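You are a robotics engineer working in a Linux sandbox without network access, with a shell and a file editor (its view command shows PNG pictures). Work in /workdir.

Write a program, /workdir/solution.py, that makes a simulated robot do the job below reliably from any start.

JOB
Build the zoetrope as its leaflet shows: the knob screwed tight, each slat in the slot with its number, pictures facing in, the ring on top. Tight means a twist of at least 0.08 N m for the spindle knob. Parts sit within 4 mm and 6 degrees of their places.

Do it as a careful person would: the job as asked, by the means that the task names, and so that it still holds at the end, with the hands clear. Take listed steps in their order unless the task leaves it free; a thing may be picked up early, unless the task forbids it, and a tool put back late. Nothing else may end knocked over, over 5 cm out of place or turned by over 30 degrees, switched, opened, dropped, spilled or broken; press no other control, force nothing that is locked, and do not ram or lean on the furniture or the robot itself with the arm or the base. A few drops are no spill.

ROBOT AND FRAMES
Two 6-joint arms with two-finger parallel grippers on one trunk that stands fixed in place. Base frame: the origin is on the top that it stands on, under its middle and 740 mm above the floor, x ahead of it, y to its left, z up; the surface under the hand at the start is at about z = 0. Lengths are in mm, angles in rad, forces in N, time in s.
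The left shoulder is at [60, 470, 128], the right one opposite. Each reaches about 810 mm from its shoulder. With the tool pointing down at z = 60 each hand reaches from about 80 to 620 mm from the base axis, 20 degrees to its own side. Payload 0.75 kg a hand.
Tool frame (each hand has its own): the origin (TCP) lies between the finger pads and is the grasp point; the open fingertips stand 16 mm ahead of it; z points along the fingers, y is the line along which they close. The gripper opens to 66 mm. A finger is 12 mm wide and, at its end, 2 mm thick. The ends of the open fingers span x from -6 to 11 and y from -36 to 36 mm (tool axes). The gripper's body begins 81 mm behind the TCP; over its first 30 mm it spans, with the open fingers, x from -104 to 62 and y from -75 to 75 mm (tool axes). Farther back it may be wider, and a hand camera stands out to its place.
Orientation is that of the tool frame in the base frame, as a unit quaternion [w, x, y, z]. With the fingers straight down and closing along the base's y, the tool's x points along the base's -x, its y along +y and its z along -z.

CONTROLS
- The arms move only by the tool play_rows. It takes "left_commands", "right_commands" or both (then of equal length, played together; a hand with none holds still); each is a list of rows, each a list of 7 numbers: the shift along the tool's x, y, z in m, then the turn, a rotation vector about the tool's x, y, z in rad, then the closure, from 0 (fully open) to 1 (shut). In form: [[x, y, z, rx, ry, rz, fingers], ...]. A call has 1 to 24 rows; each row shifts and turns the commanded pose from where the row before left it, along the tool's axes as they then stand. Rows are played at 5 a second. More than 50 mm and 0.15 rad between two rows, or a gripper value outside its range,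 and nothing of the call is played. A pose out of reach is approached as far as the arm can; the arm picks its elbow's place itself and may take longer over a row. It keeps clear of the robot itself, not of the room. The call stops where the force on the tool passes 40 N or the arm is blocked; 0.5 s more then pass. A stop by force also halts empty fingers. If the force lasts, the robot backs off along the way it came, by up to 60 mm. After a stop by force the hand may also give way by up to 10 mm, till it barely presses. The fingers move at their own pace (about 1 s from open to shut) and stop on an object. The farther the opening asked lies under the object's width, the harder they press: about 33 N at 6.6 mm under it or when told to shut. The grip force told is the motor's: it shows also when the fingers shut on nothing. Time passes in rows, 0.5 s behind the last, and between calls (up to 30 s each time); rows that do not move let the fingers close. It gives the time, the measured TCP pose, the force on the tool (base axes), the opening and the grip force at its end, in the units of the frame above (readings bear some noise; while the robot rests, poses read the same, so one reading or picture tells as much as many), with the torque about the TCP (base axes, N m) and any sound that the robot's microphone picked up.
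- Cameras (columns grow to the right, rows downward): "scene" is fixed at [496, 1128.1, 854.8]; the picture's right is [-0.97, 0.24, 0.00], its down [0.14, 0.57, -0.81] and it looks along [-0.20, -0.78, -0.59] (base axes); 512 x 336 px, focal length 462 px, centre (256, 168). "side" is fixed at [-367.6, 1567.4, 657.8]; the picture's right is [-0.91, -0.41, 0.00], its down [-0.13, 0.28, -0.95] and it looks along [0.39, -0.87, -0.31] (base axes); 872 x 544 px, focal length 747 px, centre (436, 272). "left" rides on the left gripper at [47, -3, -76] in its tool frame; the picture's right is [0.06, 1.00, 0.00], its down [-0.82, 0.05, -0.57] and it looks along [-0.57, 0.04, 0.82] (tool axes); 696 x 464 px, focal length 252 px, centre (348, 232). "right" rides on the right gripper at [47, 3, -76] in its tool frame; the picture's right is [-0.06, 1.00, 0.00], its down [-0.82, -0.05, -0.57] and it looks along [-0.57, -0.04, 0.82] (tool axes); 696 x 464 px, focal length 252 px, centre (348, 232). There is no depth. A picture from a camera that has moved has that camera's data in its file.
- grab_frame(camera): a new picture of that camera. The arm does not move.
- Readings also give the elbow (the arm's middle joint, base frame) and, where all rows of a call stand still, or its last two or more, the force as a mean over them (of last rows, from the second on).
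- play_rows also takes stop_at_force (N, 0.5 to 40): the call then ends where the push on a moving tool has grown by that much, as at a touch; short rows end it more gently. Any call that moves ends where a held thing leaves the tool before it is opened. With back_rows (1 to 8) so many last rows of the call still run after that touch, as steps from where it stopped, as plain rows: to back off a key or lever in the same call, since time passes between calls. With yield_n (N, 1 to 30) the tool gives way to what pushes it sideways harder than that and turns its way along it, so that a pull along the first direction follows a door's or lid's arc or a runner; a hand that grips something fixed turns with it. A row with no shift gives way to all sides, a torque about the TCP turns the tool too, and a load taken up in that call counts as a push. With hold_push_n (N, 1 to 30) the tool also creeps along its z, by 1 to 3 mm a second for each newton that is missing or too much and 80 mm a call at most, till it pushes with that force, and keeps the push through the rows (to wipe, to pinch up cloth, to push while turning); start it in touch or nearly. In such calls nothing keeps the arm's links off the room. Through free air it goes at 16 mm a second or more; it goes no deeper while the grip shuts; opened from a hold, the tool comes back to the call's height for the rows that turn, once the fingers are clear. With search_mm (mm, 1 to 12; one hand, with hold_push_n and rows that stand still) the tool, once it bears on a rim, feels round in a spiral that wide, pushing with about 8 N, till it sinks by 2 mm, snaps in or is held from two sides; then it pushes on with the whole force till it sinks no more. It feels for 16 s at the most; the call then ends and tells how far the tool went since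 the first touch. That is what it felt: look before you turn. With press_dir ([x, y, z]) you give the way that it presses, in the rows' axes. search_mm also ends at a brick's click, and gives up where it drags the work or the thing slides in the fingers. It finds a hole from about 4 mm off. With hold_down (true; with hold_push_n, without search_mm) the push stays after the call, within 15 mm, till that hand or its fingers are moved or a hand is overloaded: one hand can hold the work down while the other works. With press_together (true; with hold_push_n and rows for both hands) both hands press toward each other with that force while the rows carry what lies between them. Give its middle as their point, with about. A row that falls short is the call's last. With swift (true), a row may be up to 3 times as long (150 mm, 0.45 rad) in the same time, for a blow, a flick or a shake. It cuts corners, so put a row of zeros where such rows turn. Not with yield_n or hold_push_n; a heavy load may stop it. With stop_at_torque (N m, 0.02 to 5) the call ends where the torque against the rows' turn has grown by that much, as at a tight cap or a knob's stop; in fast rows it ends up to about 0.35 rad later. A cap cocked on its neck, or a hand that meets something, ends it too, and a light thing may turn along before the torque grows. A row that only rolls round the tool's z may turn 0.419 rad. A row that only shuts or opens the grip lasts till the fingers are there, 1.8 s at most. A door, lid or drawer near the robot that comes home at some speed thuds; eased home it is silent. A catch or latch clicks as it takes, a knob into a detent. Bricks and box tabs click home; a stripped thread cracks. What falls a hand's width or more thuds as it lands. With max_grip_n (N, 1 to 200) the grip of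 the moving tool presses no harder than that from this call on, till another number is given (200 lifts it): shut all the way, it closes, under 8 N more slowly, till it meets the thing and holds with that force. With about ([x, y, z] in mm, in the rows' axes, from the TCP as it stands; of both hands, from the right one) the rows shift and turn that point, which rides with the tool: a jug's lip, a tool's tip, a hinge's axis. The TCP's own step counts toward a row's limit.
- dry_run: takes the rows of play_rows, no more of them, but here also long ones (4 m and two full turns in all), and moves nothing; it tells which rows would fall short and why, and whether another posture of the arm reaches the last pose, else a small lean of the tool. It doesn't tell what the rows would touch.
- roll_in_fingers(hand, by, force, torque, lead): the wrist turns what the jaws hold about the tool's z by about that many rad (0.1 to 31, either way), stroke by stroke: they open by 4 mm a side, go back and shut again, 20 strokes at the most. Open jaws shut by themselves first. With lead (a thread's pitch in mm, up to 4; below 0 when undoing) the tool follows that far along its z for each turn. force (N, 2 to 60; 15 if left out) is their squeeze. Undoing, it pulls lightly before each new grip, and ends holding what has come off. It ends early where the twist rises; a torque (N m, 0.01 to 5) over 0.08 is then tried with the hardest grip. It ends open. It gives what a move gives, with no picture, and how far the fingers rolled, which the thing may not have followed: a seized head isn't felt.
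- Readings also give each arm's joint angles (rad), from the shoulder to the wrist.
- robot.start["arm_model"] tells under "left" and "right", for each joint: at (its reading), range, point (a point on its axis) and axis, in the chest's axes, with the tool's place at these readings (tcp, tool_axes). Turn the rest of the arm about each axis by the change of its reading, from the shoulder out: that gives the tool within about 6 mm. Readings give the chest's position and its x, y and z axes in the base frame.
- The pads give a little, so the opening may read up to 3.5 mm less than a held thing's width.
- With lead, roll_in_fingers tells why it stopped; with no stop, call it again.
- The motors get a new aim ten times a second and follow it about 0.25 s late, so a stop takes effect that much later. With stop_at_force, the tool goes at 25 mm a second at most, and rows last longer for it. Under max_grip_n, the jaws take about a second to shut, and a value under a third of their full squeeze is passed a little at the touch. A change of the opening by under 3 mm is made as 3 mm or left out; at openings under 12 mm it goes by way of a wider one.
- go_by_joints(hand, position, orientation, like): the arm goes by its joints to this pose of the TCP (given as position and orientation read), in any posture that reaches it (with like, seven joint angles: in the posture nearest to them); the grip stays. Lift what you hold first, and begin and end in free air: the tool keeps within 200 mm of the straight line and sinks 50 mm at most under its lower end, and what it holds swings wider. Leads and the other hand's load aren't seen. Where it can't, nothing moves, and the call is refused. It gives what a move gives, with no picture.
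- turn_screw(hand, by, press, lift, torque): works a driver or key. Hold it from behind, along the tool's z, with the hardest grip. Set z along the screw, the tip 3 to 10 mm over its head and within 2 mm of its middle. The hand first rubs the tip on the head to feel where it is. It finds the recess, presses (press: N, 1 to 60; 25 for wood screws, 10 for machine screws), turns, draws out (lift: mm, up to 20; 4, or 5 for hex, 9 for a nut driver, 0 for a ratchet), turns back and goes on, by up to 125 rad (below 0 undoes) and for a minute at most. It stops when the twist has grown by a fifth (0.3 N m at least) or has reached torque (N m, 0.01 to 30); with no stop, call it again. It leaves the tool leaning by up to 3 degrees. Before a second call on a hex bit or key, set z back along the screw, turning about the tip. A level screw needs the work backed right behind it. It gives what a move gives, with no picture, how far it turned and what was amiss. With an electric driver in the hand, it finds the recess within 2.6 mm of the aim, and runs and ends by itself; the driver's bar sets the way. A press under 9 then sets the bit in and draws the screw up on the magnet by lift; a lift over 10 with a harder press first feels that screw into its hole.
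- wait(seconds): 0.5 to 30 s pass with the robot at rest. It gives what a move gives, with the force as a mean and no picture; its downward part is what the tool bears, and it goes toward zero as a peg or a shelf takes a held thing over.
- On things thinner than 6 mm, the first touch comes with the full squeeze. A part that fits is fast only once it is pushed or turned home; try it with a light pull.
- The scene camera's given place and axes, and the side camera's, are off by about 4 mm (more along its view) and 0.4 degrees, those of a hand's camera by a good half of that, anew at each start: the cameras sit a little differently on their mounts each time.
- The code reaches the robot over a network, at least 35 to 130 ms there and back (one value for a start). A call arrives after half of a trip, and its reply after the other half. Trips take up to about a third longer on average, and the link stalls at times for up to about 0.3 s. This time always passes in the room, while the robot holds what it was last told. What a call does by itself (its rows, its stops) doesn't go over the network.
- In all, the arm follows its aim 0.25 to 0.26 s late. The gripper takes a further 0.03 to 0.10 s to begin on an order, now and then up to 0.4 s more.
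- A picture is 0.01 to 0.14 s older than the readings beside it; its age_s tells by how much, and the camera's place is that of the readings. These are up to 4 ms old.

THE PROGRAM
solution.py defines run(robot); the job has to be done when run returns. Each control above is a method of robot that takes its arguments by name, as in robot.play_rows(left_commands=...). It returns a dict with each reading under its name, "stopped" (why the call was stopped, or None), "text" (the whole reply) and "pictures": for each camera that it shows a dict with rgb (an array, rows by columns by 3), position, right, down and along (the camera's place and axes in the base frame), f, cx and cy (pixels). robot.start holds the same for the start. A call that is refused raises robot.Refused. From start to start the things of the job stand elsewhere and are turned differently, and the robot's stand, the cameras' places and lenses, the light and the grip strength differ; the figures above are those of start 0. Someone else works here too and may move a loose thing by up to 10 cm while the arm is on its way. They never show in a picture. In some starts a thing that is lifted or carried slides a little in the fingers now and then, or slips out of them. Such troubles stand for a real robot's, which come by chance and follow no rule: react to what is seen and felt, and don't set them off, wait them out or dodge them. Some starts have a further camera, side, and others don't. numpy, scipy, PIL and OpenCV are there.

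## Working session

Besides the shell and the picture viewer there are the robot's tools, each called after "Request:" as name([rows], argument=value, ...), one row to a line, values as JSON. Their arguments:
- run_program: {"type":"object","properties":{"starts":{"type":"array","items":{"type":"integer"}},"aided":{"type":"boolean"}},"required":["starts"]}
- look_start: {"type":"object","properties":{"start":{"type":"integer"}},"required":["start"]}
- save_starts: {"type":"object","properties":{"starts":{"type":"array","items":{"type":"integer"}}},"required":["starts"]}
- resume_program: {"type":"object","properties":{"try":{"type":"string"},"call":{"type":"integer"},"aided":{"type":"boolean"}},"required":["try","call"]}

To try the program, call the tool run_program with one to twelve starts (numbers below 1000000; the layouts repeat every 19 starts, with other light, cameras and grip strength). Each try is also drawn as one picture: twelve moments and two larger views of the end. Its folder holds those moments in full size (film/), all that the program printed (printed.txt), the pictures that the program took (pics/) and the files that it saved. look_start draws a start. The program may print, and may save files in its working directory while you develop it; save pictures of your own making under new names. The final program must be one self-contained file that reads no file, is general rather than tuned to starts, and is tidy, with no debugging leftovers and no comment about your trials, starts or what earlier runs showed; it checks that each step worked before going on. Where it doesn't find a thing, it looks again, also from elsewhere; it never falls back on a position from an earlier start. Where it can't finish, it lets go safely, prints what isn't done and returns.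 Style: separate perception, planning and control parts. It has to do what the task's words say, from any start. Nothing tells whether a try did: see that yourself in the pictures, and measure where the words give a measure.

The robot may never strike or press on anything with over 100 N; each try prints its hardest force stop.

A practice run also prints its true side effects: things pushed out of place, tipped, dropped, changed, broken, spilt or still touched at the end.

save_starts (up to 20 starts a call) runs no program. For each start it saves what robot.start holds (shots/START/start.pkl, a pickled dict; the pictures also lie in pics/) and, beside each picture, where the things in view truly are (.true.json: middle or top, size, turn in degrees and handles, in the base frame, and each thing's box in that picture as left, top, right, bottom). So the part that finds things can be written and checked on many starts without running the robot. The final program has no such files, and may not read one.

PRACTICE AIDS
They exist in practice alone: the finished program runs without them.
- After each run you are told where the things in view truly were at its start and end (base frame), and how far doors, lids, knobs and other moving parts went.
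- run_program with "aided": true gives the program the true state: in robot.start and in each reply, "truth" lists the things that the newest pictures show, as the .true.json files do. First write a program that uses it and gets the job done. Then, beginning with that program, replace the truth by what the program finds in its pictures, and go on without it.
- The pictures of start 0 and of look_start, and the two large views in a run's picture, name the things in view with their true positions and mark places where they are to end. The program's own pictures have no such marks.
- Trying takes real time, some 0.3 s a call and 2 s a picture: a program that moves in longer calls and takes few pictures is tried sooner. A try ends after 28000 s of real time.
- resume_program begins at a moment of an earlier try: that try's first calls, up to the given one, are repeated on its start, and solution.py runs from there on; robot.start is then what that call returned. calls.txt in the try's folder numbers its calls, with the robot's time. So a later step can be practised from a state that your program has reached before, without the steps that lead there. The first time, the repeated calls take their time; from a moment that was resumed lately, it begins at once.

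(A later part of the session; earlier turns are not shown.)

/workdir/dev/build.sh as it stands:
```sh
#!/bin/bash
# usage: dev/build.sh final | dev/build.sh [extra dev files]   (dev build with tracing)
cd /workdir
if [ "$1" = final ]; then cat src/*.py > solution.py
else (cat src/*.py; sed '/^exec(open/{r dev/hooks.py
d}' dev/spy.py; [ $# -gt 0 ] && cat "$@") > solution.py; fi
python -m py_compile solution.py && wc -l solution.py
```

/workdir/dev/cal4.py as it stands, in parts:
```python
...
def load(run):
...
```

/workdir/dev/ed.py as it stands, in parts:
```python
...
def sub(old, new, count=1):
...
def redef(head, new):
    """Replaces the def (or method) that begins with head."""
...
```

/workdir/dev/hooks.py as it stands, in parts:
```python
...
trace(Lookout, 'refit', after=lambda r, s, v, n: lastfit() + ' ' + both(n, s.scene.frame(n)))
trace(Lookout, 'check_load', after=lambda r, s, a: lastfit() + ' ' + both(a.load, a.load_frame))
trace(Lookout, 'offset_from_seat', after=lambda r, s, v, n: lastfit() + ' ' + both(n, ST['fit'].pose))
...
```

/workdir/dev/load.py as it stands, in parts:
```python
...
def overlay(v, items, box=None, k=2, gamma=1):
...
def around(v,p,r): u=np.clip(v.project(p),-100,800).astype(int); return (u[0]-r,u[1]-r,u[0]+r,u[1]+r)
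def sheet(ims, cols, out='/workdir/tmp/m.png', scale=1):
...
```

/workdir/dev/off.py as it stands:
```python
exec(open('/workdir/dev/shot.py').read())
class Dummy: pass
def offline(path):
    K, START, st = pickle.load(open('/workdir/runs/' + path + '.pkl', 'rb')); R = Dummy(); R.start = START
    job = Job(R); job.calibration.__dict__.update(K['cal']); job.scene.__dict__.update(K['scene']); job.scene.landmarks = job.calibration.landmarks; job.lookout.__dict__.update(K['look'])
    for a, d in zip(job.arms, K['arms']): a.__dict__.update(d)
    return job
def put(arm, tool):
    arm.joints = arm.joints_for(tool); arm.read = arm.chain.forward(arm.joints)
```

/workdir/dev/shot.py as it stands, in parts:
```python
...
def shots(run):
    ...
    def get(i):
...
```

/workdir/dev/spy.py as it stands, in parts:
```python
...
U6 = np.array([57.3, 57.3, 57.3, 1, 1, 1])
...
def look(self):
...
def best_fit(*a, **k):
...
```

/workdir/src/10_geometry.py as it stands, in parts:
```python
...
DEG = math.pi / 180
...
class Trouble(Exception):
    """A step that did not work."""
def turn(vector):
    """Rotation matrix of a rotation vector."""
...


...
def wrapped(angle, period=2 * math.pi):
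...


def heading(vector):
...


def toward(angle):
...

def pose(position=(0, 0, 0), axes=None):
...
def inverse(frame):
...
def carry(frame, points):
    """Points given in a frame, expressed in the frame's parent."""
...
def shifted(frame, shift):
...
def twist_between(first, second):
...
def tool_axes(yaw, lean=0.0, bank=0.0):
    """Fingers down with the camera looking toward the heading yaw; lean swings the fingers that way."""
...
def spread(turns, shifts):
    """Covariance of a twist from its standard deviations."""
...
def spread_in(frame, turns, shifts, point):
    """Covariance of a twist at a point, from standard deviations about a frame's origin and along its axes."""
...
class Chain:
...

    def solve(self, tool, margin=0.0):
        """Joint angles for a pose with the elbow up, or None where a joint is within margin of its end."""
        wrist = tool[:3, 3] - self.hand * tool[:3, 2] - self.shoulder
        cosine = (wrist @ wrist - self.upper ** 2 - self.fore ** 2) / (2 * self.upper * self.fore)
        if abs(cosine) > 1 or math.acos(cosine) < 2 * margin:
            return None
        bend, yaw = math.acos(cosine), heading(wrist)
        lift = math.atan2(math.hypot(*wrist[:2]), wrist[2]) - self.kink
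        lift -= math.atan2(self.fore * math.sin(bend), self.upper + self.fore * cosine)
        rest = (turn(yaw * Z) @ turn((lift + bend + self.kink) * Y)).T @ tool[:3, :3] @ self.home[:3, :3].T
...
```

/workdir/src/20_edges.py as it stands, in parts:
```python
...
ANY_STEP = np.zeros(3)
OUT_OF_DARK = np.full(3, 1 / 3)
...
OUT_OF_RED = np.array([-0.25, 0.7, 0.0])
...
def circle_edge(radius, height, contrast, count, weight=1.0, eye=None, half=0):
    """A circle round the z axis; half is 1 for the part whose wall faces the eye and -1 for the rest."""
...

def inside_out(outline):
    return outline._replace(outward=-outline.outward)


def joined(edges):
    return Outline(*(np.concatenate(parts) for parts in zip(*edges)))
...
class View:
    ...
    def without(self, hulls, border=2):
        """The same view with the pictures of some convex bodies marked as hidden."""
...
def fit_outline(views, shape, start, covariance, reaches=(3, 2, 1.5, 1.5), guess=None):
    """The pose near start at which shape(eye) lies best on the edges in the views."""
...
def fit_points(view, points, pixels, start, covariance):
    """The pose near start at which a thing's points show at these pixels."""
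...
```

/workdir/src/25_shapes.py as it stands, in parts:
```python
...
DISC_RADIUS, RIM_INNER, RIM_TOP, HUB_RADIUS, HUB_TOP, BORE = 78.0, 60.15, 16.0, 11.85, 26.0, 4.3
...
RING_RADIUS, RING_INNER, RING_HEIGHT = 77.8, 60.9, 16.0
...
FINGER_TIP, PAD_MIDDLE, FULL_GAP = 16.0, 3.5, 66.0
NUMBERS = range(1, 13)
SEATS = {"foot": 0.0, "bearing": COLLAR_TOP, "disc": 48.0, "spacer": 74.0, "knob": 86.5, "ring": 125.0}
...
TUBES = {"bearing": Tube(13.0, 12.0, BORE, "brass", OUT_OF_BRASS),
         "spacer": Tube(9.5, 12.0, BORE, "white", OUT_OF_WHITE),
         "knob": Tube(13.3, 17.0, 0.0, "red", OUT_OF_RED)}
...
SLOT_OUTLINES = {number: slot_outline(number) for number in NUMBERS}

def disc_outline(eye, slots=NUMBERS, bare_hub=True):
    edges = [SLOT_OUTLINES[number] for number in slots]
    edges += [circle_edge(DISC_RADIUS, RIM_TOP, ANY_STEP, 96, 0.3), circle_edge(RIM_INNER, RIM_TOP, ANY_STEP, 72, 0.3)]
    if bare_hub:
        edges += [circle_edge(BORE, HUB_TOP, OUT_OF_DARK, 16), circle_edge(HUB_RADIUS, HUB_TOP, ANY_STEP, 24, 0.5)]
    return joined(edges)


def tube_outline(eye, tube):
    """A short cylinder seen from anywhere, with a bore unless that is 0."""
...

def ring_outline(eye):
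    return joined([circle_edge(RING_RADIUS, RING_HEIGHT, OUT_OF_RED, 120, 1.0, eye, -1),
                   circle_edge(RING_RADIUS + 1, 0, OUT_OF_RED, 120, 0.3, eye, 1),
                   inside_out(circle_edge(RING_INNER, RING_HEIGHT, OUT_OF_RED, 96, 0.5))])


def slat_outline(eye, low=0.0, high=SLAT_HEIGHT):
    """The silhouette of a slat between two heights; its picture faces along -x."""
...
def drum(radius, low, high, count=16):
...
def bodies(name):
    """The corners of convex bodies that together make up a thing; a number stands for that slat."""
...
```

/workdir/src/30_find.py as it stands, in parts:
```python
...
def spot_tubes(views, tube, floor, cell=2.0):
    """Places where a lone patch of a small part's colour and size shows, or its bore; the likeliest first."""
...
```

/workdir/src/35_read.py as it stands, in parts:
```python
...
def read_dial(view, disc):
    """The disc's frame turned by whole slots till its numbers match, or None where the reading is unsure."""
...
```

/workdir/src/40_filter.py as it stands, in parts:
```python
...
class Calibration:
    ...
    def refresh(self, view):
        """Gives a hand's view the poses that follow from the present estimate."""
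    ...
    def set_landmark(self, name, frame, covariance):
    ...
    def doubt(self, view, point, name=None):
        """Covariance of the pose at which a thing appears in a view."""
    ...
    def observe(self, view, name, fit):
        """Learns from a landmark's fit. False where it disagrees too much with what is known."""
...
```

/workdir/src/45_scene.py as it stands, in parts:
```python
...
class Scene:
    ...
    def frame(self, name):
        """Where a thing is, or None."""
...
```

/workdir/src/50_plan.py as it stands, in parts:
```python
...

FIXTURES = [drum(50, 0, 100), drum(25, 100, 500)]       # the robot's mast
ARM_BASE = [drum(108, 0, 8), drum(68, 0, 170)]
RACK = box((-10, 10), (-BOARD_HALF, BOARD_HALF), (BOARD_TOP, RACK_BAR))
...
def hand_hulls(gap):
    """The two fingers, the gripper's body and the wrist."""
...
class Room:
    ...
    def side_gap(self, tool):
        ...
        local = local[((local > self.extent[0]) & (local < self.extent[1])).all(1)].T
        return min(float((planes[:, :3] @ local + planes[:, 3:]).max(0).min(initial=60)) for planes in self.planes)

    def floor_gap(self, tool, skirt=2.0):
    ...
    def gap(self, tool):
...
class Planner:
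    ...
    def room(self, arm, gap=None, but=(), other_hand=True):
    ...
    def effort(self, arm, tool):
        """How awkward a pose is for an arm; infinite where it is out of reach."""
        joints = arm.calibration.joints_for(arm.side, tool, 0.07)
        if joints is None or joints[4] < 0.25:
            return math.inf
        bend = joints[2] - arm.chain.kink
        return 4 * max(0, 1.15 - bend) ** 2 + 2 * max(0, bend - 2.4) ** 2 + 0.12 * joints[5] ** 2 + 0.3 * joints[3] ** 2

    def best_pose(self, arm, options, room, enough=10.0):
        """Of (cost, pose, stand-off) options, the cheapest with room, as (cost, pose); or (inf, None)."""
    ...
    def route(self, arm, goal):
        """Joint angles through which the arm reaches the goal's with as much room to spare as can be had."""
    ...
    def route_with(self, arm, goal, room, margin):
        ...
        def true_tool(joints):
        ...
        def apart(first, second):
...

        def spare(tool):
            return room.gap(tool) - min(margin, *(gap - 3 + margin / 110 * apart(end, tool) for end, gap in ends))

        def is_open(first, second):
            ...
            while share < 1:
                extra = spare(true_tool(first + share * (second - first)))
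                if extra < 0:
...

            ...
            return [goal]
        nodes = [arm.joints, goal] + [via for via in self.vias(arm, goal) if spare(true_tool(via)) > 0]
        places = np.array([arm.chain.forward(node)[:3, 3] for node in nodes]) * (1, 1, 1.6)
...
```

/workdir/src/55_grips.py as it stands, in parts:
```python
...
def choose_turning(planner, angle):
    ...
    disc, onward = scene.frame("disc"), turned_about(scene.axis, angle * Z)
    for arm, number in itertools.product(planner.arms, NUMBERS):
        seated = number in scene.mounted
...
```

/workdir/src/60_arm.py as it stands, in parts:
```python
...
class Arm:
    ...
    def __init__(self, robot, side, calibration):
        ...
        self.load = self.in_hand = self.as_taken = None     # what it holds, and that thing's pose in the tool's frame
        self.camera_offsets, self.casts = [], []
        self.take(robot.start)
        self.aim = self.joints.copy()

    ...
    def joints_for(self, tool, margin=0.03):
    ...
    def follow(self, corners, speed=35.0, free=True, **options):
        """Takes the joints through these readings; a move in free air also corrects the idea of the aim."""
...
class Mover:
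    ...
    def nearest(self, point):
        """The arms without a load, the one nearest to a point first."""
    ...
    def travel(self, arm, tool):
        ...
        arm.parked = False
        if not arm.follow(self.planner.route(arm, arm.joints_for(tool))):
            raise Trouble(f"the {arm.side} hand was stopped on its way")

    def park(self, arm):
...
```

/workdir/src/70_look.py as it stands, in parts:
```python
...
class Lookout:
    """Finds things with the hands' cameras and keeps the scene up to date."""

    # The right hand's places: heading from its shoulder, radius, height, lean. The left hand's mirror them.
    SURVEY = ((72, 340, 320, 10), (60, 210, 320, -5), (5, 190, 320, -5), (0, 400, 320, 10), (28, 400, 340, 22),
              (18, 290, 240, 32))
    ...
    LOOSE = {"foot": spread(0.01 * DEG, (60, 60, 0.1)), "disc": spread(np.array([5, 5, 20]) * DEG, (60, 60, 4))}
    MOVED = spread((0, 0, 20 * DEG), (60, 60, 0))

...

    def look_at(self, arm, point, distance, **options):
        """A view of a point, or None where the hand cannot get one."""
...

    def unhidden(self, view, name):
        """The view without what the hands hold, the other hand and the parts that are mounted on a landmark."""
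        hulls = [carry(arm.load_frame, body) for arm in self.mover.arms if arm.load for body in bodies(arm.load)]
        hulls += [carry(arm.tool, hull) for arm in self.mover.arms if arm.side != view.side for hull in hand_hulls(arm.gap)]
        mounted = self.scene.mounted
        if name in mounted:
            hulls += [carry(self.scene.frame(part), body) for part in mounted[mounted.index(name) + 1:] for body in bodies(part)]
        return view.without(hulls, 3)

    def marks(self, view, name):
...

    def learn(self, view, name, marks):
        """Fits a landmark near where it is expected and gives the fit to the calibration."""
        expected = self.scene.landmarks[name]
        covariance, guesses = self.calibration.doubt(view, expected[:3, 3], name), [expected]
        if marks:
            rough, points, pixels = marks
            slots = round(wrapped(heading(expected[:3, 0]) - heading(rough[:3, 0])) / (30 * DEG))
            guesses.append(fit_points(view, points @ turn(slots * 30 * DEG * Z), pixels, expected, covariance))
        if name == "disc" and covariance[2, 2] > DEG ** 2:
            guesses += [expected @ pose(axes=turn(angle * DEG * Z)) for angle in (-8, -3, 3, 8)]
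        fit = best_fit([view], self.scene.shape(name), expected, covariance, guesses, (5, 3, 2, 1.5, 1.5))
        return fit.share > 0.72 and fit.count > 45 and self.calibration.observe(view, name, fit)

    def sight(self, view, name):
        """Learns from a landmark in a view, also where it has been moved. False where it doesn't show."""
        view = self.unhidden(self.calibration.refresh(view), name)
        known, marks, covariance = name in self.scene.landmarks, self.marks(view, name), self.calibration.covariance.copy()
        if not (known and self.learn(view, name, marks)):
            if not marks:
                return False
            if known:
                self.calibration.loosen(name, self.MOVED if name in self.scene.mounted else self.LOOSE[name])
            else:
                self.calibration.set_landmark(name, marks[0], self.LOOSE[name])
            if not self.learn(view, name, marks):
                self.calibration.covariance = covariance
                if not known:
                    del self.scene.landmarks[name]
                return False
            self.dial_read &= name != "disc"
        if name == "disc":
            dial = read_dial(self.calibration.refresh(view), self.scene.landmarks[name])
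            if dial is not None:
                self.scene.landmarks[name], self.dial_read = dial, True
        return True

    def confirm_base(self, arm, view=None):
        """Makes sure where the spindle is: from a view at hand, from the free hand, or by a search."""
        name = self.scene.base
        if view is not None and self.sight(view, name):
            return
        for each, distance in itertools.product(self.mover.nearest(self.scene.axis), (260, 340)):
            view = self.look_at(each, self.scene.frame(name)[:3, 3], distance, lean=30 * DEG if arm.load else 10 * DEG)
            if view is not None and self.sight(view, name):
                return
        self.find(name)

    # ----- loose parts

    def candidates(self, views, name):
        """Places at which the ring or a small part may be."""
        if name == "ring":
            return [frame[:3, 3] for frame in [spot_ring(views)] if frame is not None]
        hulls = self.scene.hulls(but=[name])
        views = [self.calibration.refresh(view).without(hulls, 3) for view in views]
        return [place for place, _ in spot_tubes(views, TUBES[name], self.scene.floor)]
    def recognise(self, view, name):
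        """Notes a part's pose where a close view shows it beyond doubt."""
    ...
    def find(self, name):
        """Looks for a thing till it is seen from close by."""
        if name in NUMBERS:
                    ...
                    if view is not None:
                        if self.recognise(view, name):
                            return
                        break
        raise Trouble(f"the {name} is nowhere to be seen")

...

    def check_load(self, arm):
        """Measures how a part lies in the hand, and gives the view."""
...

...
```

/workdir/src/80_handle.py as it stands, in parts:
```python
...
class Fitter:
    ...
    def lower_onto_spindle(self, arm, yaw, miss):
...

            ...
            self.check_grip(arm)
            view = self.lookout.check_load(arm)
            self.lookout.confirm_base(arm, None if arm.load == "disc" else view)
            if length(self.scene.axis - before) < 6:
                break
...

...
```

View /workdir/tmp/m.png

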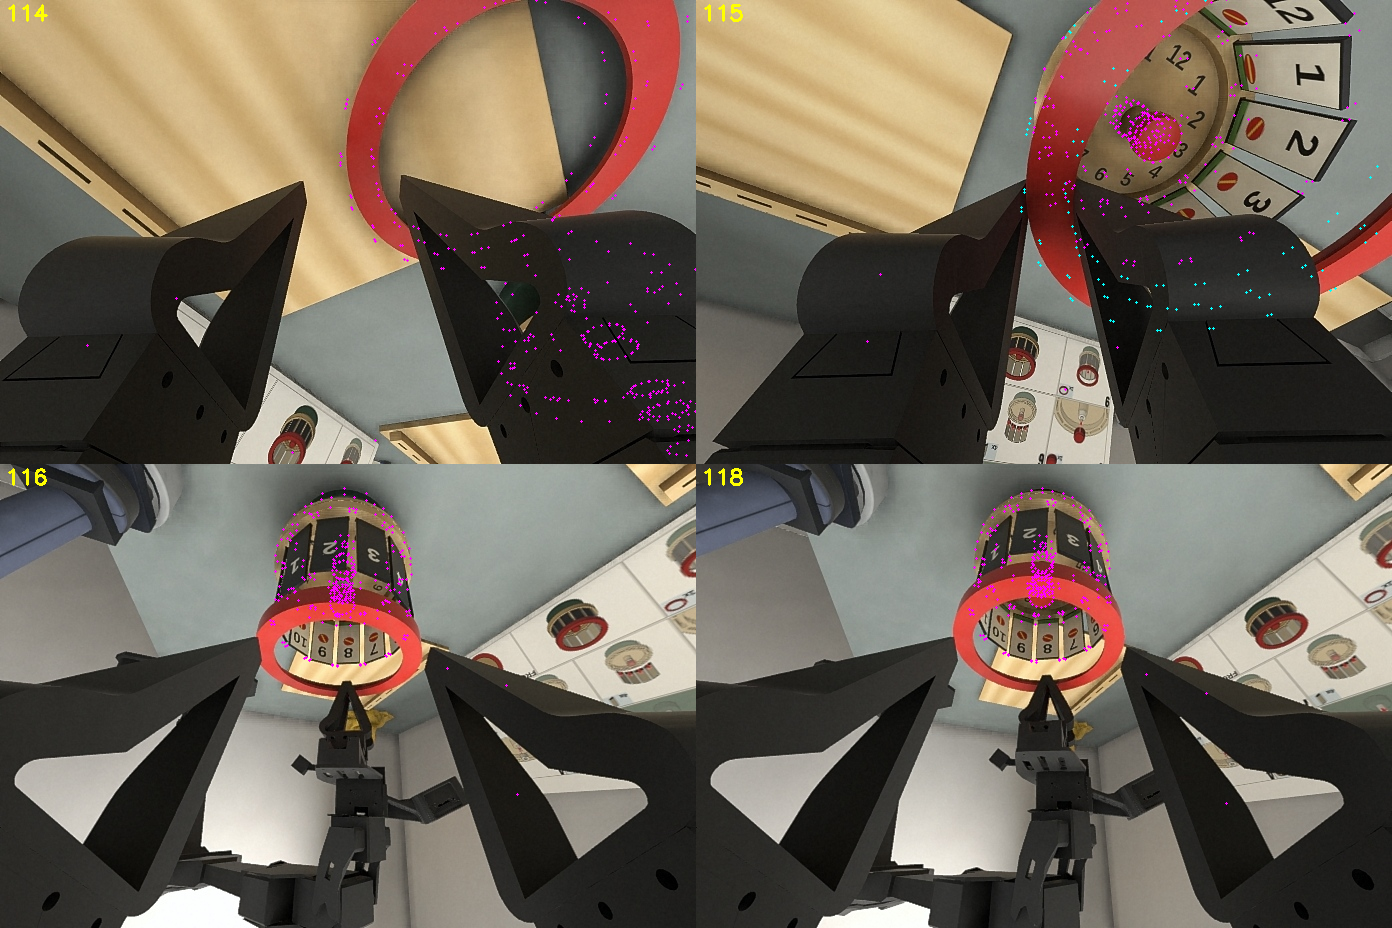

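```bash
cd /workdir && cat dev/ed.py && cat > tmp/e.py <<'EOF'
import sys; sys.path.insert(0,'dev'); from ed import *
redef('def disc_outline', '''def disc_outline(eye, slots=NUMBERS, bare_hub=True):
    edges = [SLOT_OUTLINES[number] for number in slots]
    edges += [circle_edge(DISC_RADIUS, RIM_TOP, ANY_STEP, 144, 0.25), circle_edge(RIM_INNER, RIM_TOP, ANY_STEP, 120, 0.2)]
    if bare_hub:
        edges += [circle_edge(BORE, HUB_TOP, OUT_OF_DARK, 16), circle_edge(HUB_RADIUS, HUB_TOP, ANY_STEP, 24, 0.5)]
    else:
        edges.append(circle_edge(DISC_RADIUS, 0, ANY_STEP, 144, 0.2, eye, 1))
    return joined(edges)
''')
sub('''            hulls += [carry(self.scene.frame(part), body) for part in mounted[mounted.index(name) + 1:] for body in bodies(part)]
''', '''            hulls += [carry(self.scene.frame(part), body) for part in mounted[mounted.index(name) + 1:] for body in bodies(part)]
''')
EOF
python tmp/e.py; cat > tmp/a.py <<'EOF'
exec(open('/workdir/dev/off.py').read())
import sys
for run in sys.argv[1:]:
    g = shots(run); job = offline(run + '/k_12'); L = job.lookout; ims=[]
    for i, d in g.all.items():
        if 11 not in d['mounted']: continue
        v = g(i); D = d['things']['disc']
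        hulls = [carry(f, b) for n, f in d['things'].items() if n in d['mounted'] and (n in NUMBERS or n in ('knob', 'spacer')) for b in bodies(n)]
        if d['load']: hulls += [carry(d['tool'] @ d['in_hand'], b) for b in bodies(d['load'])]
        w = v.without(hulls, 3); slots = [n for n in NUMBERS if n not in d['mounted']]
        f = best_fit([w], lambda e: disc_outline(e, slots, False), D, spread(0.5 * DEG, 1.2), [D], (5, 3, 2, 1.5, 1.5))
        C = np.linalg.inv(f.information + np.linalg.inv(spread(0.3 * DEG, 3)))
        if f.count > 20: print(run, i, v.side[0], d['load'], '%.2f %d' % (f.share, f.count), twist_between(D, f.pose) * U6, 'sd', np.sqrt(np.diag(C))[3:])
EOF
python tmp/a.py 022_start4 022_start0 | head -60
```

```text
import glob
def sub(old, new, count=1):
    hits = [f for f in sorted(glob.glob('/workdir/src/*.py')) if old in open(f).read()]
    assert len(hits) == 1 and (count is None or open(hits[0]).read().count(old) == count), (hits, old[:80], [open(h).read().count(old) for h in hits])
    s = open(hits[0]).read(); open(hits[0], 'w').write(s.replace(old, new))
def redef(head, new):
    """Replaces the def (or method) that begins with head."""
    hits = [f for f in sorted(glob.glob('/workdir/src/*.py')) if head in open(f).read()]
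    assert len(hits) == 1 and open(hits[0]).read().count(head) == 1, (hits, head)
    L = open(hits[0]).read().split('\n'); i = next(i for i, l in enumerate(L) if head in l); ind = len(L[i]) - len(L[i].lstrip()); j = i + 1
    while j < len(L) and (not L[j].strip() or len(L[j]) - len(L[j].lstrip()) > ind): j += 1
    while not L[j - 1].strip(): j -= 1
    new = new.strip('\n')
    if not new:
        while j < len(L) - 1 and not L[j].strip(): j += 1
    L[i:j] = new.split('\n') if new else []; open(hits[0], 'w').write('\n'.join(L))
022_start4 91 r None 0.91 81 [ 0.02 -0.06 -0.01  0.16 -0.02  0.12] sd [0.11 0.13 0.47]
022_start4 93 l 12 0.94 79 [ 0.    0.11  0.06 -0.19  0.1  -0.13] sd [0.15 0.15 0.65]
022_start4 94 r None 0.89 80 [ 0.   -0.09 -0.    0.11 -0.32 -0.08] sd [0.33 0.64 0.77]
022_start4 95 r None 0.91 82 [ 0.01 -0.13  0.02  0.38 -0.62 -0.34] sd [0.33 0.68 0.83]
022_start4 96 r None 0.94 81 [ 0.03 -0.02 -0.   -0.27 -0.13 -0.28] sd [0.22 0.65 0.97]
022_start4 97 r None 0.95 87 [ 0.11 -0.12 -0.    0.81 -0.87 -0.79] sd [0.2  0.54 0.81]
022_start4 98 r None 0.97 90 [-0.   -0.12 -0.    1.23 -0.16 -0.29] sd [0.22 0.48 0.72]
022_start4 99 r None 0.93 80 [ 0.06  0.   -0.    0.26 -0.32 -0.08] sd [0.32 0.6  1.65]
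022_start4 100 r None 0.94 77 [ 0.02 -0.03 -0.    0.1  -0.28 -0.2 ] sd [0.43 1.19 1.85]
022_start4 101 r None 0.95 58 [ 0.08 -0.12 -0.   -0.44 -0.26 -0.25] sd [0.48 1.94 1.88]
022_start4 106 r None 0.95 36 [ 0.05 -0.02 -0.    0.1  -0.25 -0.24] sd [0.66 1.84 2.18]
022_start4 110 r None 0.95 139 [ 0.03 -0.06  0.21  0.4  -0.08 -0.55] sd [0.26 0.26 0.66]
022_start4 111 r None 0.93 84 [ 0.01  0.02  0.   -0.11 -0.42 -0.22] sd [0.22 0.64 0.94]
022_start4 112 l 12 0.99 85 [-0.01  0.19 -0.1  -0.15  0.19 -0.27] sd [0.15 0.15 0.62]
022_start4 113 l None 0.95 73 [-0.   -0.02 -0.   -0.14  0.23 -0.03] sd [0.14 0.15 0.61]
022_start4 115 r ring 1.00 22 [ 0.02  0.01 -0.    0.06 -0.09  0.05] sd [0.48 0.25 1.52]
022_start4 116 l None 0.92 87 [ 0.    0.03  0.   -0.   -0.47  0.09] sd [0.25 0.49 1.1 ]
022_start4 117 l None 0.89 89 [-0.06  0.04  0.    0.13  0.01 -0.13] sd [0.27 0.47 1.09]
022_start4 118 l None 0.93 100 [-0.    0.01  0.    0.16 -0.37  0.1 ] sd [0.25 0.47 1.37]
022_start4 119 l None 0.89 99 [-0.04 -0.07 -0.    0.43 -0.36 -0.15] sd [0.28 0.32 1.14]
022_start4 120 l None 0.89 100 [-0.1  -0.    0.   -0.19 -0.4  -0.02] sd [0.2  0.36 1.04]
022_start4 121 l None 0.89 75 [-0.07  0.01  0.    0.22  0.07 -0.17] sd [0.39 0.72 1.9 ]
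022_start4 122 l None 0.93 77 [-0.08  0.01  0.   -0.18  0.33 -0.22] sd [0.45 1.21 1.72]
022_start4 123 l None 0.92 54 [-0.12 -0.08  0.   -0.46  0.3  -0.36] sd [0.49 1.95 1.82]
022_start4 128 l None 0.87 33 [-0.01 -0.01  0.   -0.17  0.11 -0.04] sd [0.71 1.9  2.18]
022_start4 132 l None 0.83 91 [-0.01  0.09  0.   -0.06 -0.29 -0.18] sd [0.27 0.35 1.13]
022_start4 133 r ring 1.00 26 [ 0.03 -0.01 -0.    0.1  -0.34 -0.01] sd [0.33 0.22 1.  ]
022_start4 134 l None 0.91 79 [-0.   -0.02 -0.   -0.14 -0.3   0.09] sd [0.18 0.38 0.53]
022_start4 135 l None 0.86 83 [-0.09 -0.02  0.   -0.03  0.19 -0.03] sd [0.27 0.54 1.16]
022_start4 136 l None 0.93 100 [-0.    0.01  0.    0.34 -0.34  0.38] sd [0.25 0.42 1.28]
022_start4 137 l None 0.86 96 [-0.04 -0.09 -0.    0.44 -0.18 -0.18] sd [0.28 0.32 1.14]
022_start4 138 l None 0.88 99 [-0.12 -0.02  0.    0.02 -0.31 -0.12] sd [0.19 0.35 1.04]
022_start4 139 l None 0.90 73 [-0.03  0.08  0.    1.18  0.09  0.16] sd [0.42 0.69 1.86]
022_start4 140 l None 0.89 71 [-0.09 -0.03  0.   -0.07  0.4  -0.31] sd [0.46 1.13 1.68]
022_start4 141 l None 0.89 50 [-0.04 -0.09 -0.   -0.17  0.02  0.03] sd [0.53 2.06 1.88]
022_start4 145 l None 0.92 22 [-0.    0.04  0.    0.39 -0.    0.15] sd [0.98 2.05 2.34]
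022_start4 146 l None 0.95 38 [-0.03 -0.    0.    0.26  0.15 -0.19] sd [0.7  1.9  2.18]
022_start4 150 l None 0.84 98 [-0.04  0.07  0.   -0.26  0.23 -0.3 ] sd [0.26 0.33 1.11]
022_start4 151 r ring 0.96 23 [ 0.04  0.02 -0.    0.04 -0.3   0.11] sd [0.49 0.23 1.57]
022_start4 152 l None 0.92 87 [-0.01  0.03  0.    0.35 -0.16 -0.  ] sd [0.25 0.45 1.04]
022_start4 153 l None 0.89 85 [-0.05  0.03  0.   -0.01 -0.17 -0.16] sd [0.24 0.53 1.17]
022_start4 154 l None 0.94 103 [ 0.05  0.04 -0.    0.37 -0.47 -0.04] sd [0.25 0.43 1.27]
022_start4 155 l None 0.87 97 [ 0.01  0.02  0.    0.66 -0.44 -0.28] sd [0.31 0.35 1.28]
022_start4 156 l None 0.90 101 [-0.14  0.03  0.   -0.36 -0.32  0.  ] sd [0.2  0.39 1.16]
022_start4 157 l None 0.87 73 [-0.04  0.01  0.    0.23  0.39 -0.05] sd [0.41 0.69 1.87]
022_start4 158 l None 0.91 73 [-0.08 -0.03  0.   -0.2   0.36 -0.29] sd [0.44 1.13 1.66]
022_start4 159 l None 0.98 57 [-0.04 -0.1  -0.   -0.18  0.02  0.03] sd [0.48 2.   1.84]
022_start4 161 l None 0.91 21 [ 0.    0.09  0.    0.42  0.18 -0.24] sd [0.32 2.15 2.17]
022_start4 164 l None 0.95 37 [-0.    0.05  0.   -0.03 -0.09  0.14] sd [0.7  1.87 2.2 ]
022_start4 168 l None 0.93 103 [-0.02  0.04  0.    0.08 -0.18 -0.33] sd [0.25 0.32 1.03]
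022_start0 93 r None 0.84 74 [ 0.06 -0.04 -0.03  0.06 -0.06 -0.25] sd [0.11 0.14 0.46]
022_start0 94 r None 0.89 106 [ 0.01 -0.12 -0.02  0.1  -0.01 -0.12] sd [0.22 0.45 0.55]
022_start0 95 l None 0.85 64 [ 0.03  0.01 -0.   -0.23 -0.43  0.05] sd [0.15 0.22 0.8 ]
022_start0 96 l None 0.95 108 [ 0.04 -0.04 -0.   -0.29 -0.09 -0.05] sd [0.22 0.41 1.18]
022_start0 97 r None 0.94 101 [ 0.05  0.1  -0.06 -0.44 -0.3  -0.11] sd [0.12 0.18 0.61]
022_start0 98 l None 0.93 85 [ 0.05 -0.01 -0.    0.38 -0.01  0.2 ] sd [0.18 0.36 0.62]
022_start0 99 l None 0.83 96 [-0.02  0.02  0.   -0.04  0.36 -0.06] sd [0.23 0.43 1.29]
022_start0 100 r None 0.87 80 [-0.04  0.07  0.   -0.16  0.1  -0.08] sd [0.15 0.23 0.85]
022_start0 101 r None 0.97 118 [-0.03  0.03  0.04  0.08 -0.22  0.1 ] sd [0.19 0.39 1.14]
022_start0 102 l None 0.82 84 [-0.12 -0.03  0.    0.15 -0.23 -0.2 ] sd [0.16 0.25 0.89]Exception ignored on flushing sys.stdout:
BrokenPipeError: [Errno 32] Broken pipe
```

```bash
cd /workdir && cat dev/lay.py | head -30; python - <<'EOF'
import json,glob
for s in range(19):
    T={}
    for f in glob.glob(f'/workdir/shots/{s}/pics/*.true.json'):
        d=json.load(open(f)); d=d if isinstance(d,list) else d.get('things',d)
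        for t in d: T[t['name']]=t
    print(s,[(n.split()[-1],[round(x) for x in t.get('centre',t.get('top',[0]))],t.get('tilt')) for n,t in T.items() if n.split()[-1] in('knob','ring')])
EOF
```

```text
import json,glob,pickle,numpy as np
for s in range(19):
    T={}; S=set()
    for f in glob.glob(f'shots/{s}/pics/*.true.json'):
        for t in json.load(open(f))['things']:
            if 'slat' in t['name']: S.add(tuple(t['centre'][:2]))
            else: T[t['name'].split()[-1]]=(*[int(c) for c in t['centre']],int(t['tilt']))
    S=sorted(S,key=lambda p:p[1]); st=pickle.load(open(f'shots/{s}/start.pkl','rb'))
    print(s,' '.join(f"{k[:3]}{v}".replace(' ','') for k,v in sorted(T.items())),'R',S[0],'L',S[-1],len(S),[int(c) for c in st['left_position']],[int(c) for c in st['right_position']],list(st['pictures'])[3:])
0 []
1 []
2 []
3 []
4 []
5 []
6 []
7 []
8 []
9 [('ring', [320, -173, 17], 0), ('knob', [409, -301, 18], 0)]
10 []
11 []
12 []
13 []
14 []
15 []
16 []
17 []
18 []
```

```bash
cd /workdir && grep -h -E "recognise v[0-9]+ (knob|ring) -> True" runs/02*/out.txt runs/019*/out.txt | awk '{$1="";$2=""; print}' | cut -c1-120 | sort -k3,3 | uniq | head -30; python - <<'EOF'
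import cv2, numpy as np
ims=[cv2.resize(cv2.imread(f'/workdir/shots/{s}/pics/000_scene.png'),None,fx=0.66,fy=0.66,interpolation=cv2.INTER_AREA) for s in (1,3,5,8,13,14,17,18,2)]
cv2.imwrite('/workdir/tmp/m.png',np.vstack([np.hstack(ims[i:i+3]) for i in (0,3,6)]))
EOF
```

```text
  recognise v27 knob -> True est [ 314.3 -377.2 17.4] ^0.3>-0
  recognise v27 knob -> True est [ 319.6 -474.3 8.4] ^0.3>-0
  recognise v27 knob -> True est [ 390.3 -401. 17.4] ^0.2>-0
  recognise v27 knob -> True est [ 391. -400.4 14.3] ^0.4>-0
  recognise v27 knob -> True est [ 457.3 -287. 17.3] ^0.3>0
  recognise v27 knob -> True est [ 582.5 -401.5 8.4] ^0.3>-0
  recognise v27 knob -> True est [ 584.1 -401.6 5.4] ^0.4>-0
  recognise v26 ring -> True est [ 253.5 -183.2 19.9] ^0.8>0
  recognise v26 ring -> True est [ 255.5 -177. 20. ] ^3.8>0
  recognise v26 ring -> True est [ 258.5 -141. 20. ] ^0.2>0
  recognise v26 ring -> True est [ 307. -229. 18.3] ^0.2>-0
  recognise v26 ring -> True est [ 307.1 -228.9 18.5] ^0.2>-0 true [268.0, 428.0, 15.0] ^0>-29.0
  recognise v26 ring -> True est [ 370.6 -219. 17.9] ^0.2>-0 true [222.0, 68.0, 6.0] ^0>33.0
  recognise v26 ring -> True est [ 371.2 -219.1 17.8] ^0.1>-0
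```

```bash
cd /workdir && cat > tmp/a.py <<'EOF'
exec(open('/workdir/dev/off.py').read())
g = shots('022_start4'); ims = []
for own, oths in ((115, (116, 117, 118, 119, 120)), (133, (134, 135, 136))):
    v = g(own); taken, pads = v.tool @ v.as_taken, v.tool @ pose((PAD_MIDDLE, 0, 8))
    cov = spread_in(pads, np.array([0.8, 1.5, 1.0]) * DEG, (1.5, 0.6, 1.0), taken[:3, 3])
    f = fit_outline([v], ring_outline, taken, cov, (5, 3, 2, 1.5)); print('own', '%.2f %d' % (f.share, f.count), twist_between(taken, f.pose) * U6)
    ims.append(overlay(v, [pts(ring_outline, f.pose, v)], k=1))
    for o in oths:
        w = g(o).without([carry(v.tool, h) for h in hand_hulls(v.gap)], 3)
        f = fit_outline([w], ring_outline, taken, spread(2 * DEG, 3), (5, 3, 2, 1.5)); print(o, '%.2f %d' % (f.share, f.count), twist_between(taken, f.pose) * U6, end=' | ')
        f = fit_outline([v, w], ring_outline, taken, cov, (5, 3, 2, 1.5)); print('%.2f %d' % (f.share, f.count), twist_between(taken, f.pose) * U6)
        if o in (116,): ims.append(overlay(w, [pts(ring_outline, f.pose, w)], around(w, f.pose[:3, 3], 115), k=3))
sheet(ims[:2], 2)
EOF
python tmp/a.py
```

```text
own 0.75 30 [ 0.36  0.53 -0.01 -0.1   0.22  0.11]
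116 0.57 104 [ 0.33  0.6   0.    0.47 -0.26  0.49] | 0.53 118 [ 0.14  0.32  0.04 -0.28  0.22  0.4 ]
117 0.55 102 [0.34 0.65 0.01 0.69 0.45 0.4 ] | 0.57 128 [ 0.34  0.26  0.   -0.12  0.22  0.15]
118 0.60 111 [0.85 0.47 0.01 0.18 0.07 0.83] | 0.55 124 [ 0.21  0.3  -0.02 -0.09  0.25  0.28]
119 0.58 99 [ 0.17  0.54  0.    1.11 -0.24 -0.02] | 0.51 106 [ 0.26 -0.05  0.08 -0.32  0.19  0.22]
120 0.55 93 [ 0.58  0.38  0.01 -0.11  0.27  0.66] | 0.63 131 [ 0.33  0.02  0.19 -0.59 -0.08  0.26]
own 0.79 31 [ 0.37  0.34  0.29 -0.91 -0.18  0.9 ]
134 0.73 123 [ 0.85  0.48  0.01  1.48 -2.6  -0.79] | 0.63 130 [ 0.99  0.57 -0.23  0.54  0.6  -0.38]
135 0.57 104 [ 0.75  0.33  0.   -0.62 -0.25  0.48] | 0.59 132 [ 0.57  0.52  0.07 -0.35  0.14  0.51]
136 0.62 117 [ 0.82  0.53  0.01 -0.1  -0.75  0.91] | 0.54 122 [ 0.2   0.41  0.08 -0.45  0.28  0.9 ]
```

View /workdir/tmp/m.png

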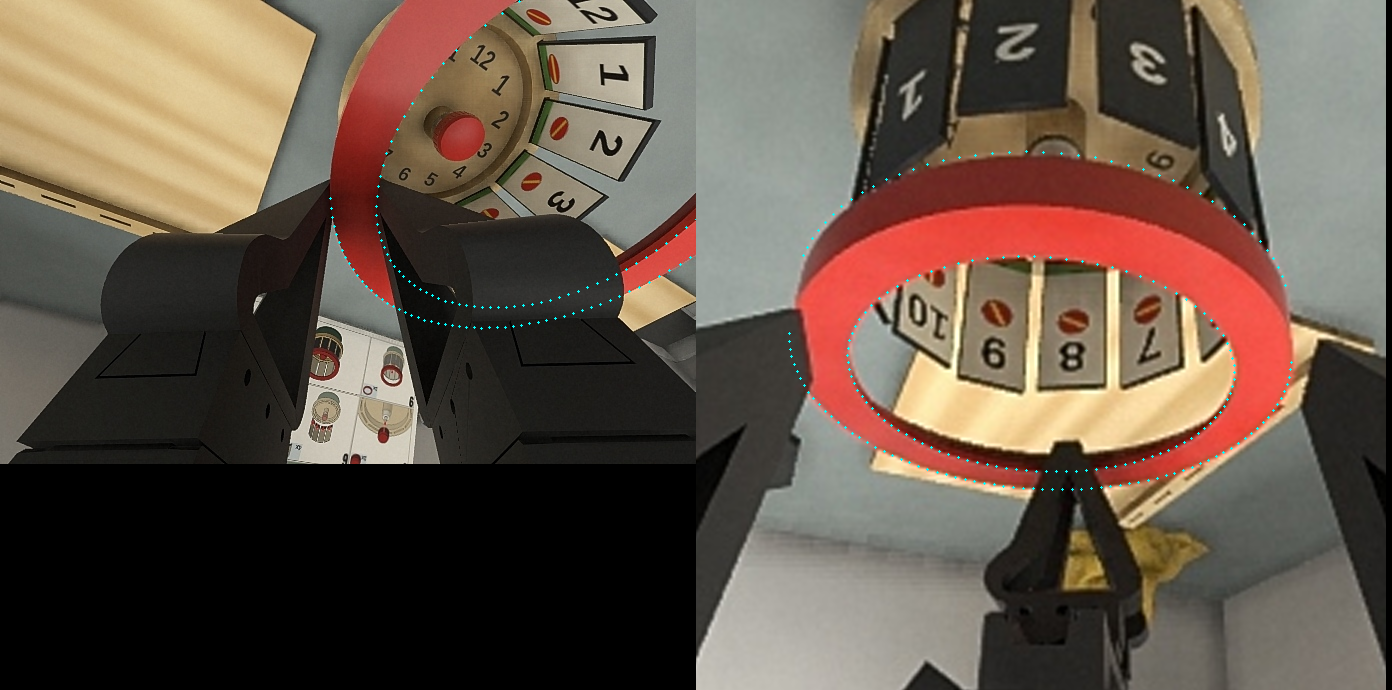

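```bash
cd /workdir && cat > tmp/e.py <<'EOF'
import sys; sys.path.insert(0,'dev'); from ed import *
redef('def ring_outline', '''def ring_outline(eye):
    return joined([circle_edge(RING_RADIUS, RING_HEIGHT, OUT_OF_RED, 144, 1.0, eye, -1),
                   circle_edge(RING_RADIUS, 0, OUT_OF_RED, 144, 0.3, eye, 1),
                   circle_edge(RING_INNER, RING_HEIGHT, ANY_STEP, 120, 0.5)])
''')
sub('''def inside_out(outline):
    return outline._replace(outward=-outline.outward)


''', '')
sub('''FIXTURES = [drum(50, 0, 100), drum(25, 100, 500)]       # the robot's mast
''', '''WALL = -602.0           # the y beyond which the room's wall may stand
ELBOW_SWING = 75.0      # how far an upper arm may lean out to its side
FIXTURES = [drum(50, 0, 100), drum(25, 100, 500)]       # the robot's mast
''')
sub('''        return min(float((planes[:, :3] @ local + planes[:, 3:]).max(0).min(initial=60)) for planes in self.planes)
''', '''        to_wall = min(60.0, carry(tool, self.corners)[:, 1].min() - WALL)
        return min(float((planes[:, :3] @ local + planes[:, 3:]).max(0).min(initial=to_wall)) for planes in self.planes)
''')
sub('''        if joints is None or joints[4] < 0.25:
''', '''        if joints is None or joints[4] < 0.25 or arm.chain.elbow_swing(joints) > ELBOW_SWING:
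''')
sub('''    def solve(self, tool, margin=0.0):
''', '''    def elbow_swing(self, joints):
        """How far the upper arm's end stands out to the side of its shoulder."""
        return self.upper * math.sin(joints[1]) * math.sin(joints[0]) * np.sign(self.shoulder[1] * self.axes[0, 2])

    def solve(self, tool, margin=0.0):
''')
sub('''        def spare(tool):
            return room.gap(tool) - min(margin, *(gap - 3 + margin / 110 * apart(end, tool) for end, gap in ends))
''', '''        def spare(joints):
            tool = true_tool(joints)
            needed = min(margin, *(gap - 3 + margin / 110 * apart(end, tool) for end, gap in ends))
            return min(room.gap(tool) - needed, ELBOW_SWING + 12 - arm.chain.elbow_swing(joints))
''')
sub("extra = spare(true_tool(first + share * (second - first)))", "extra = spare(first + share * (second - first))")
sub("if spare(true_tool(via)) > 0]", "if spare(via) > 0]")

redef('    def unhidden', '''    def unhidden(self, view, name):
        """The view without what the hands hold, the other hand and the parts that are mounted on a landmark."""
        hulls = [carry(arm.load_frame, body) for arm in self.mover.arms if arm.load for body in bodies(arm.load)]
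        hulls += [carry(arm.tool, hull) for arm in self.mover.arms if arm.side != view.side for hull in hand_hulls(arm.gap)]
        if name == self.scene.base and name in self.scene.landmarks:
            above = self.scene.mounted[self.scene.mounted.index(name) + 1:]
            hulls += [carry(self.scene.frame(part), body) for part in above for body in bodies(part)]
        return view.without(hulls, 3)
''')
redef('    def learn', '''    def learn(self, view, name, marks):
        """Fits a landmark near where it is expected and gives the fit to the calibration."""
        expected = self.scene.landmarks[name]
        covariance, guesses = self.calibration.doubt(view, expected[:3, 3], name), [expected]
        if marks:
            rough, points, pixels = marks
            slots = round(wrapped(heading(expected[:3, 0]) - heading(rough[:3, 0])) / (30 * DEG))
            guesses.append(fit_points(view, points @ turn(slots * 30 * DEG * Z), pixels, expected, covariance))
        if name == "disc":
            angles = np.array([-13, -8, -3, 3, 8, 13]) * DEG
            guesses += [expected @ pose(axes=turn(angle * Z)) for angle in angles if angle ** 2 < 9 * covariance[2, 2]]
        fit = best_fit([self.unhidden(view, name)], self.scene.shape(name), expected, covariance, guesses,
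                       (5, 3, 2, 1.5, 1.5))
        return fit.share > 0.72 and fit.count > 45 and self.calibration.observe(view, name, fit)

    def elsewhere(self, view, name, marks):
        """Poses that a landmark may have where it is not as expected."""
        before = self.scene.landmarks.get(name)
        places = [marks[0][:3, 3]] if marks else []
        if name == self.scene.base and "knob" in self.scene.mounted:
            places += [place for place, _ in spot_tubes([view], TUBES["knob"], lambda points: SEATS["knob"])[:3]]
        if before is None or name not in self.scene.mounted:
            return [marks[0]] if marks else []
        return [shifted(before, (place - before[:3, 3]) * (1, 1, 0)) for place in places]
''')
redef('    def sight', '''    def sight(self, view, name):
        """Learns from a landmark in a view, also where it has been moved. False where it doesn't show."""
        marks = self.marks(self.unhidden(self.calibration.refresh(view), name), name)
        before, covariance = self.scene.landmarks.get(name), self.calibration.covariance.copy()
        if before is None or not self.learn(view, name, marks):
            for guess in self.elsewhere(view, name, marks):
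                self.calibration.set_landmark(name, guess, self.MOVED if name == self.scene.base == "disc" else self.LOOSE[name])
                if self.learn(view, name, marks):
                    self.dial_read &= name != "disc"
                    break
            else:
                self.calibration.covariance = covariance
                self.scene.landmarks.pop(name, None)
                if before is not None:
                    self.scene.landmarks[name] = before
                return False
        if name == "disc":
            dial = read_dial(self.calibration.refresh(view), self.scene.landmarks[name])
            if dial is not None:
                self.scene.landmarks[name], self.dial_read = dial, True
        return True
''')
sub("MOVED = spread((0, 0, 20 * DEG), (60, 60, 0))", "MOVED = spread(np.array([0.7, 0.7, 20]) * DEG, (60, 60, 0.5))")
redef('    def confirm_base', '''    def confirm_base(self, arm, view=None):
        """Makes sure where the spindle is: from a view at hand, from a free hand or by a search. Gives the view."""
        name = self.scene.base

        def confirms(view):
            return view is not None and self.sight(view, name) and (self.dial_read or arm.load not in NUMBERS)

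        if confirms(view):
            return view
        for each, (distance, swing) in itertools.product(self.mover.nearest(self.scene.axis), ((260, 0), (320, 0.6))):
            view = self.look_at(each, self.scene.frame(name)[:3, 3], distance, swing=swing,
                                lean=30 * DEG if arm.load else 10 * DEG)
            if confirms(view):
                return view
        view = self.find(name)
        if not confirms(view):
            raise Trouble("the numbers on the disc cannot be read")
        return view
''')
sub('''                        if self.recognise(view, name):
                            return
''', '''                        if self.recognise(view, name):
                            return view
''')
sub('''"""Looks for a thing till it is seen from close by."""''', '''"""Looks for a thing till it is seen from close by; gives that view."""''')
redef('    def check_load', '''    def check_load(self, arm, *others):
        """Measures how a part lies in the hand, from its own camera and any other views. Gives its own view."""
        view, name = arm.look(), arm.load
        shape = (lambda eye: slat_outline(eye, 0, 66)) if name in NUMBERS else self.scene.shape(name)
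        if name in TUBES:
            shape = functools.partial(tube_outline, tube=TUBES[name]._replace(contrast=ANY_STEP))
        hand = [carry(view.tool, hull) for hull in hand_hulls(arm.gap)]
        views = [view] + [self.calibration.refresh(other).without(hand, 3) for other in others]
        taken, pads = view.tool @ arm.as_taken, view.tool @ pose((PAD_MIDDLE, 0, 8))
        covariance = spread_in(pads, np.array([0.4, 1.5, 0.6]) * DEG, (1.5, 0.4, 1.0), taken[:3, 3])
        guesses = [view.tool @ arm.in_hand] + [shifted(taken, step * pads[:3, 0]) for step in (-2, 2)]
        fit = best_fit(views, shape, taken, covariance, guesses, (5, 3, 2, 1.5))
        if fit.share > 0.5:
            arm.in_hand = inverse(view.tool) @ fit.pose
        return view
''')
sub('''                self.lookout.check_load(arm)
                self.lookout.confirm_base(arm)
''', '''                self.lookout.check_load(arm, self.lookout.confirm_base(arm))
''')
EOF
python tmp/e.py; python tmp/a.py; sed -i 's/after=lambda r, s, a: lastfit/after=lambda r, s, a, *o: lastfit/' dev/hooks.py
cat > tmp/b.py <<'EOF'
exec(open('/workdir/dev/off.py').read())
job = offline('022_start4/k_ring'); P = job.planner
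for arm in job.arms:
    print(arm.chain.axes[0], arm.chain.elbow_swing(np.array([0.93 * -np.sign(arm.chain.shoulder[1]), -0.47])))
    for swing, radius, height, lean in Lookout.SURVEY + Lookout.FURTHER:
        yaw = -np.sign(arm.chain.shoulder[1]) * swing * DEG
        tool = pose(arm.chain.shoulder * (1, 1, 0) + radius * toward(yaw) + height * Z, tool_axes(yaw, lean * DEG))
        j = arm.chain.solve(tool)
        print(arm.side, swing, radius, '%.1f' % P.effort(arm, tool), '%.0f' % P.room(arm, other_hand=False).gap(tool), None if j is None else '%.0f' % arm.chain.elbow_swing(j))
EOF
python tmp/b.py
```

```text
own 0.96 46 [ 0.3   0.3   0.12 -0.44  0.02  0.28]
116 0.87 194 [ 0.26  0.39  0.   -0.16  0.71  0.83] | 0.90 244 [ 0.21  0.27  0.09 -0.34  0.03  0.37]
117 0.86 194 [0.3  0.39 0.   0.05 1.22 0.65] | 0.87 239 [ 0.19  0.28 -0.1   0.09  0.49  0.17]
118 0.84 191 [0.45 0.48 0.   0.11 0.82 0.92] | 0.85 235 [ 0.29  0.31 -0.   -0.07  0.13  0.25]
119 0.90 189 [0.31 0.56 0.   0.18 1.16 0.92] | 0.83 217 [ 0.1   0.35 -0.19  0.34  0.5   0.28]
120 0.84 174 [ 0.34  0.39  0.   -0.14  1.25  0.93] | 0.79 203 [ 0.26  0.14  0.12 -0.44  0.1   0.27]
own 0.98 47 [ 0.52  0.44  0.13 -0.5   0.05  0.61]
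134 0.75 154 [ 1.    0.87  0.01 -0.99  0.73  0.22] | 0.86 219 [ 0.69  0.68  0.06 -0.3   0.09  0.39]
135 0.88 198 [ 0.5   0.52  0.   -0.65  0.65  0.65] | 0.89 244 [ 0.55  0.37  0.12 -0.48  0.14  0.49]
136 0.84 194 [ 0.42  0.56  0.   -0.25  0.28  1.16] | 0.85 240 [ 0.38  0.46  0.1  -0.37 -0.03  0.82]
[ 0.  0. -1.] -111.03403764202494
left 72 340 0.0 60 41
left 60 210 inf 60 100
left 5 190 0.0 60 12
left 0 400 0.1 60 0
left 28 400 0.0 60 9
left 18 290 0.0 60 52
left 100 260 0.0 53 57
left 45 300 0.0 60 41
left -25 250 0.0 60 -42
left -12 440 0.0 60 3
left 12 460 0.0 60 -7
left 50 440 0.6 60 -64
[0. 0. 1.] 111.04235150061676
right 72 340 0.0 60 41
right 60 210 inf 60 100
right 5 190 0.0 60 12
right 0 400 0.1 57 -0
right 28 400 0.0 60 9
right 18 290 0.0 60 52
right 100 260 0.0 53 57
right 45 300 0.0 60 41
right -25 250 0.0 -85 -42
right -12 440 0.0 -47 3
right 12 460 0.0 60 -7
right 50 440 0.6 60 -64
```

```bash
cd /workdir && cat > tmp/e.py <<'EOF'
import sys; sys.path.insert(0,'dev'); from ed import *
sub("(60, 210, 320, -5)", "(52, 240, 320, -10)")
sub('''        bend = joints[2] - arm.chain.kink
        return 4 * max(0, 1.15 - bend) ** 2 + 2 * max(0, bend - 2.4) ** 2 + 0.12 * joints[5] ** 2 + 0.3 * joints[3] ** 2
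''', '''        bend = joints[2] - arm.chain.kink
        cost = 4 * max(0, 1.15 - bend) ** 2 + 2 * max(0, bend - 2.4) ** 2 + 0.12 * joints[5] ** 2 + 0.3 * joints[3] ** 2
        return cost + 3 * sum(np.abs(joints - shunned).max() < 0.2 for shunned in arm.shunned)
''')
sub('''        self.camera_offsets, self.casts = [], []
''', '''        self.camera_offsets, self.casts = [], []
        self.shunned = []       # joint angles on the way to which it was stopped
''')
sub('''        if not arm.follow(self.planner.route(arm, arm.joints_for(tool))):
''', '''        if not arm.follow(self.planner.route(arm, arm.joints_for(tool))):
            arm.shunned.append(arm.joints_for(tool))
''')
sub("for arm, number in itertools.product(planner.arms, NUMBERS):", "for arm, number in itertools.product([arm for arm in planner.arms if not arm.load], NUMBERS):")
EOF
python tmp/e.py; python tmp/b.py | grep " 52 "; dev/build.sh
```

```text
left 52 240 0.0 60 57
right 52 240 0.0 60 57
2422 solution.py
```

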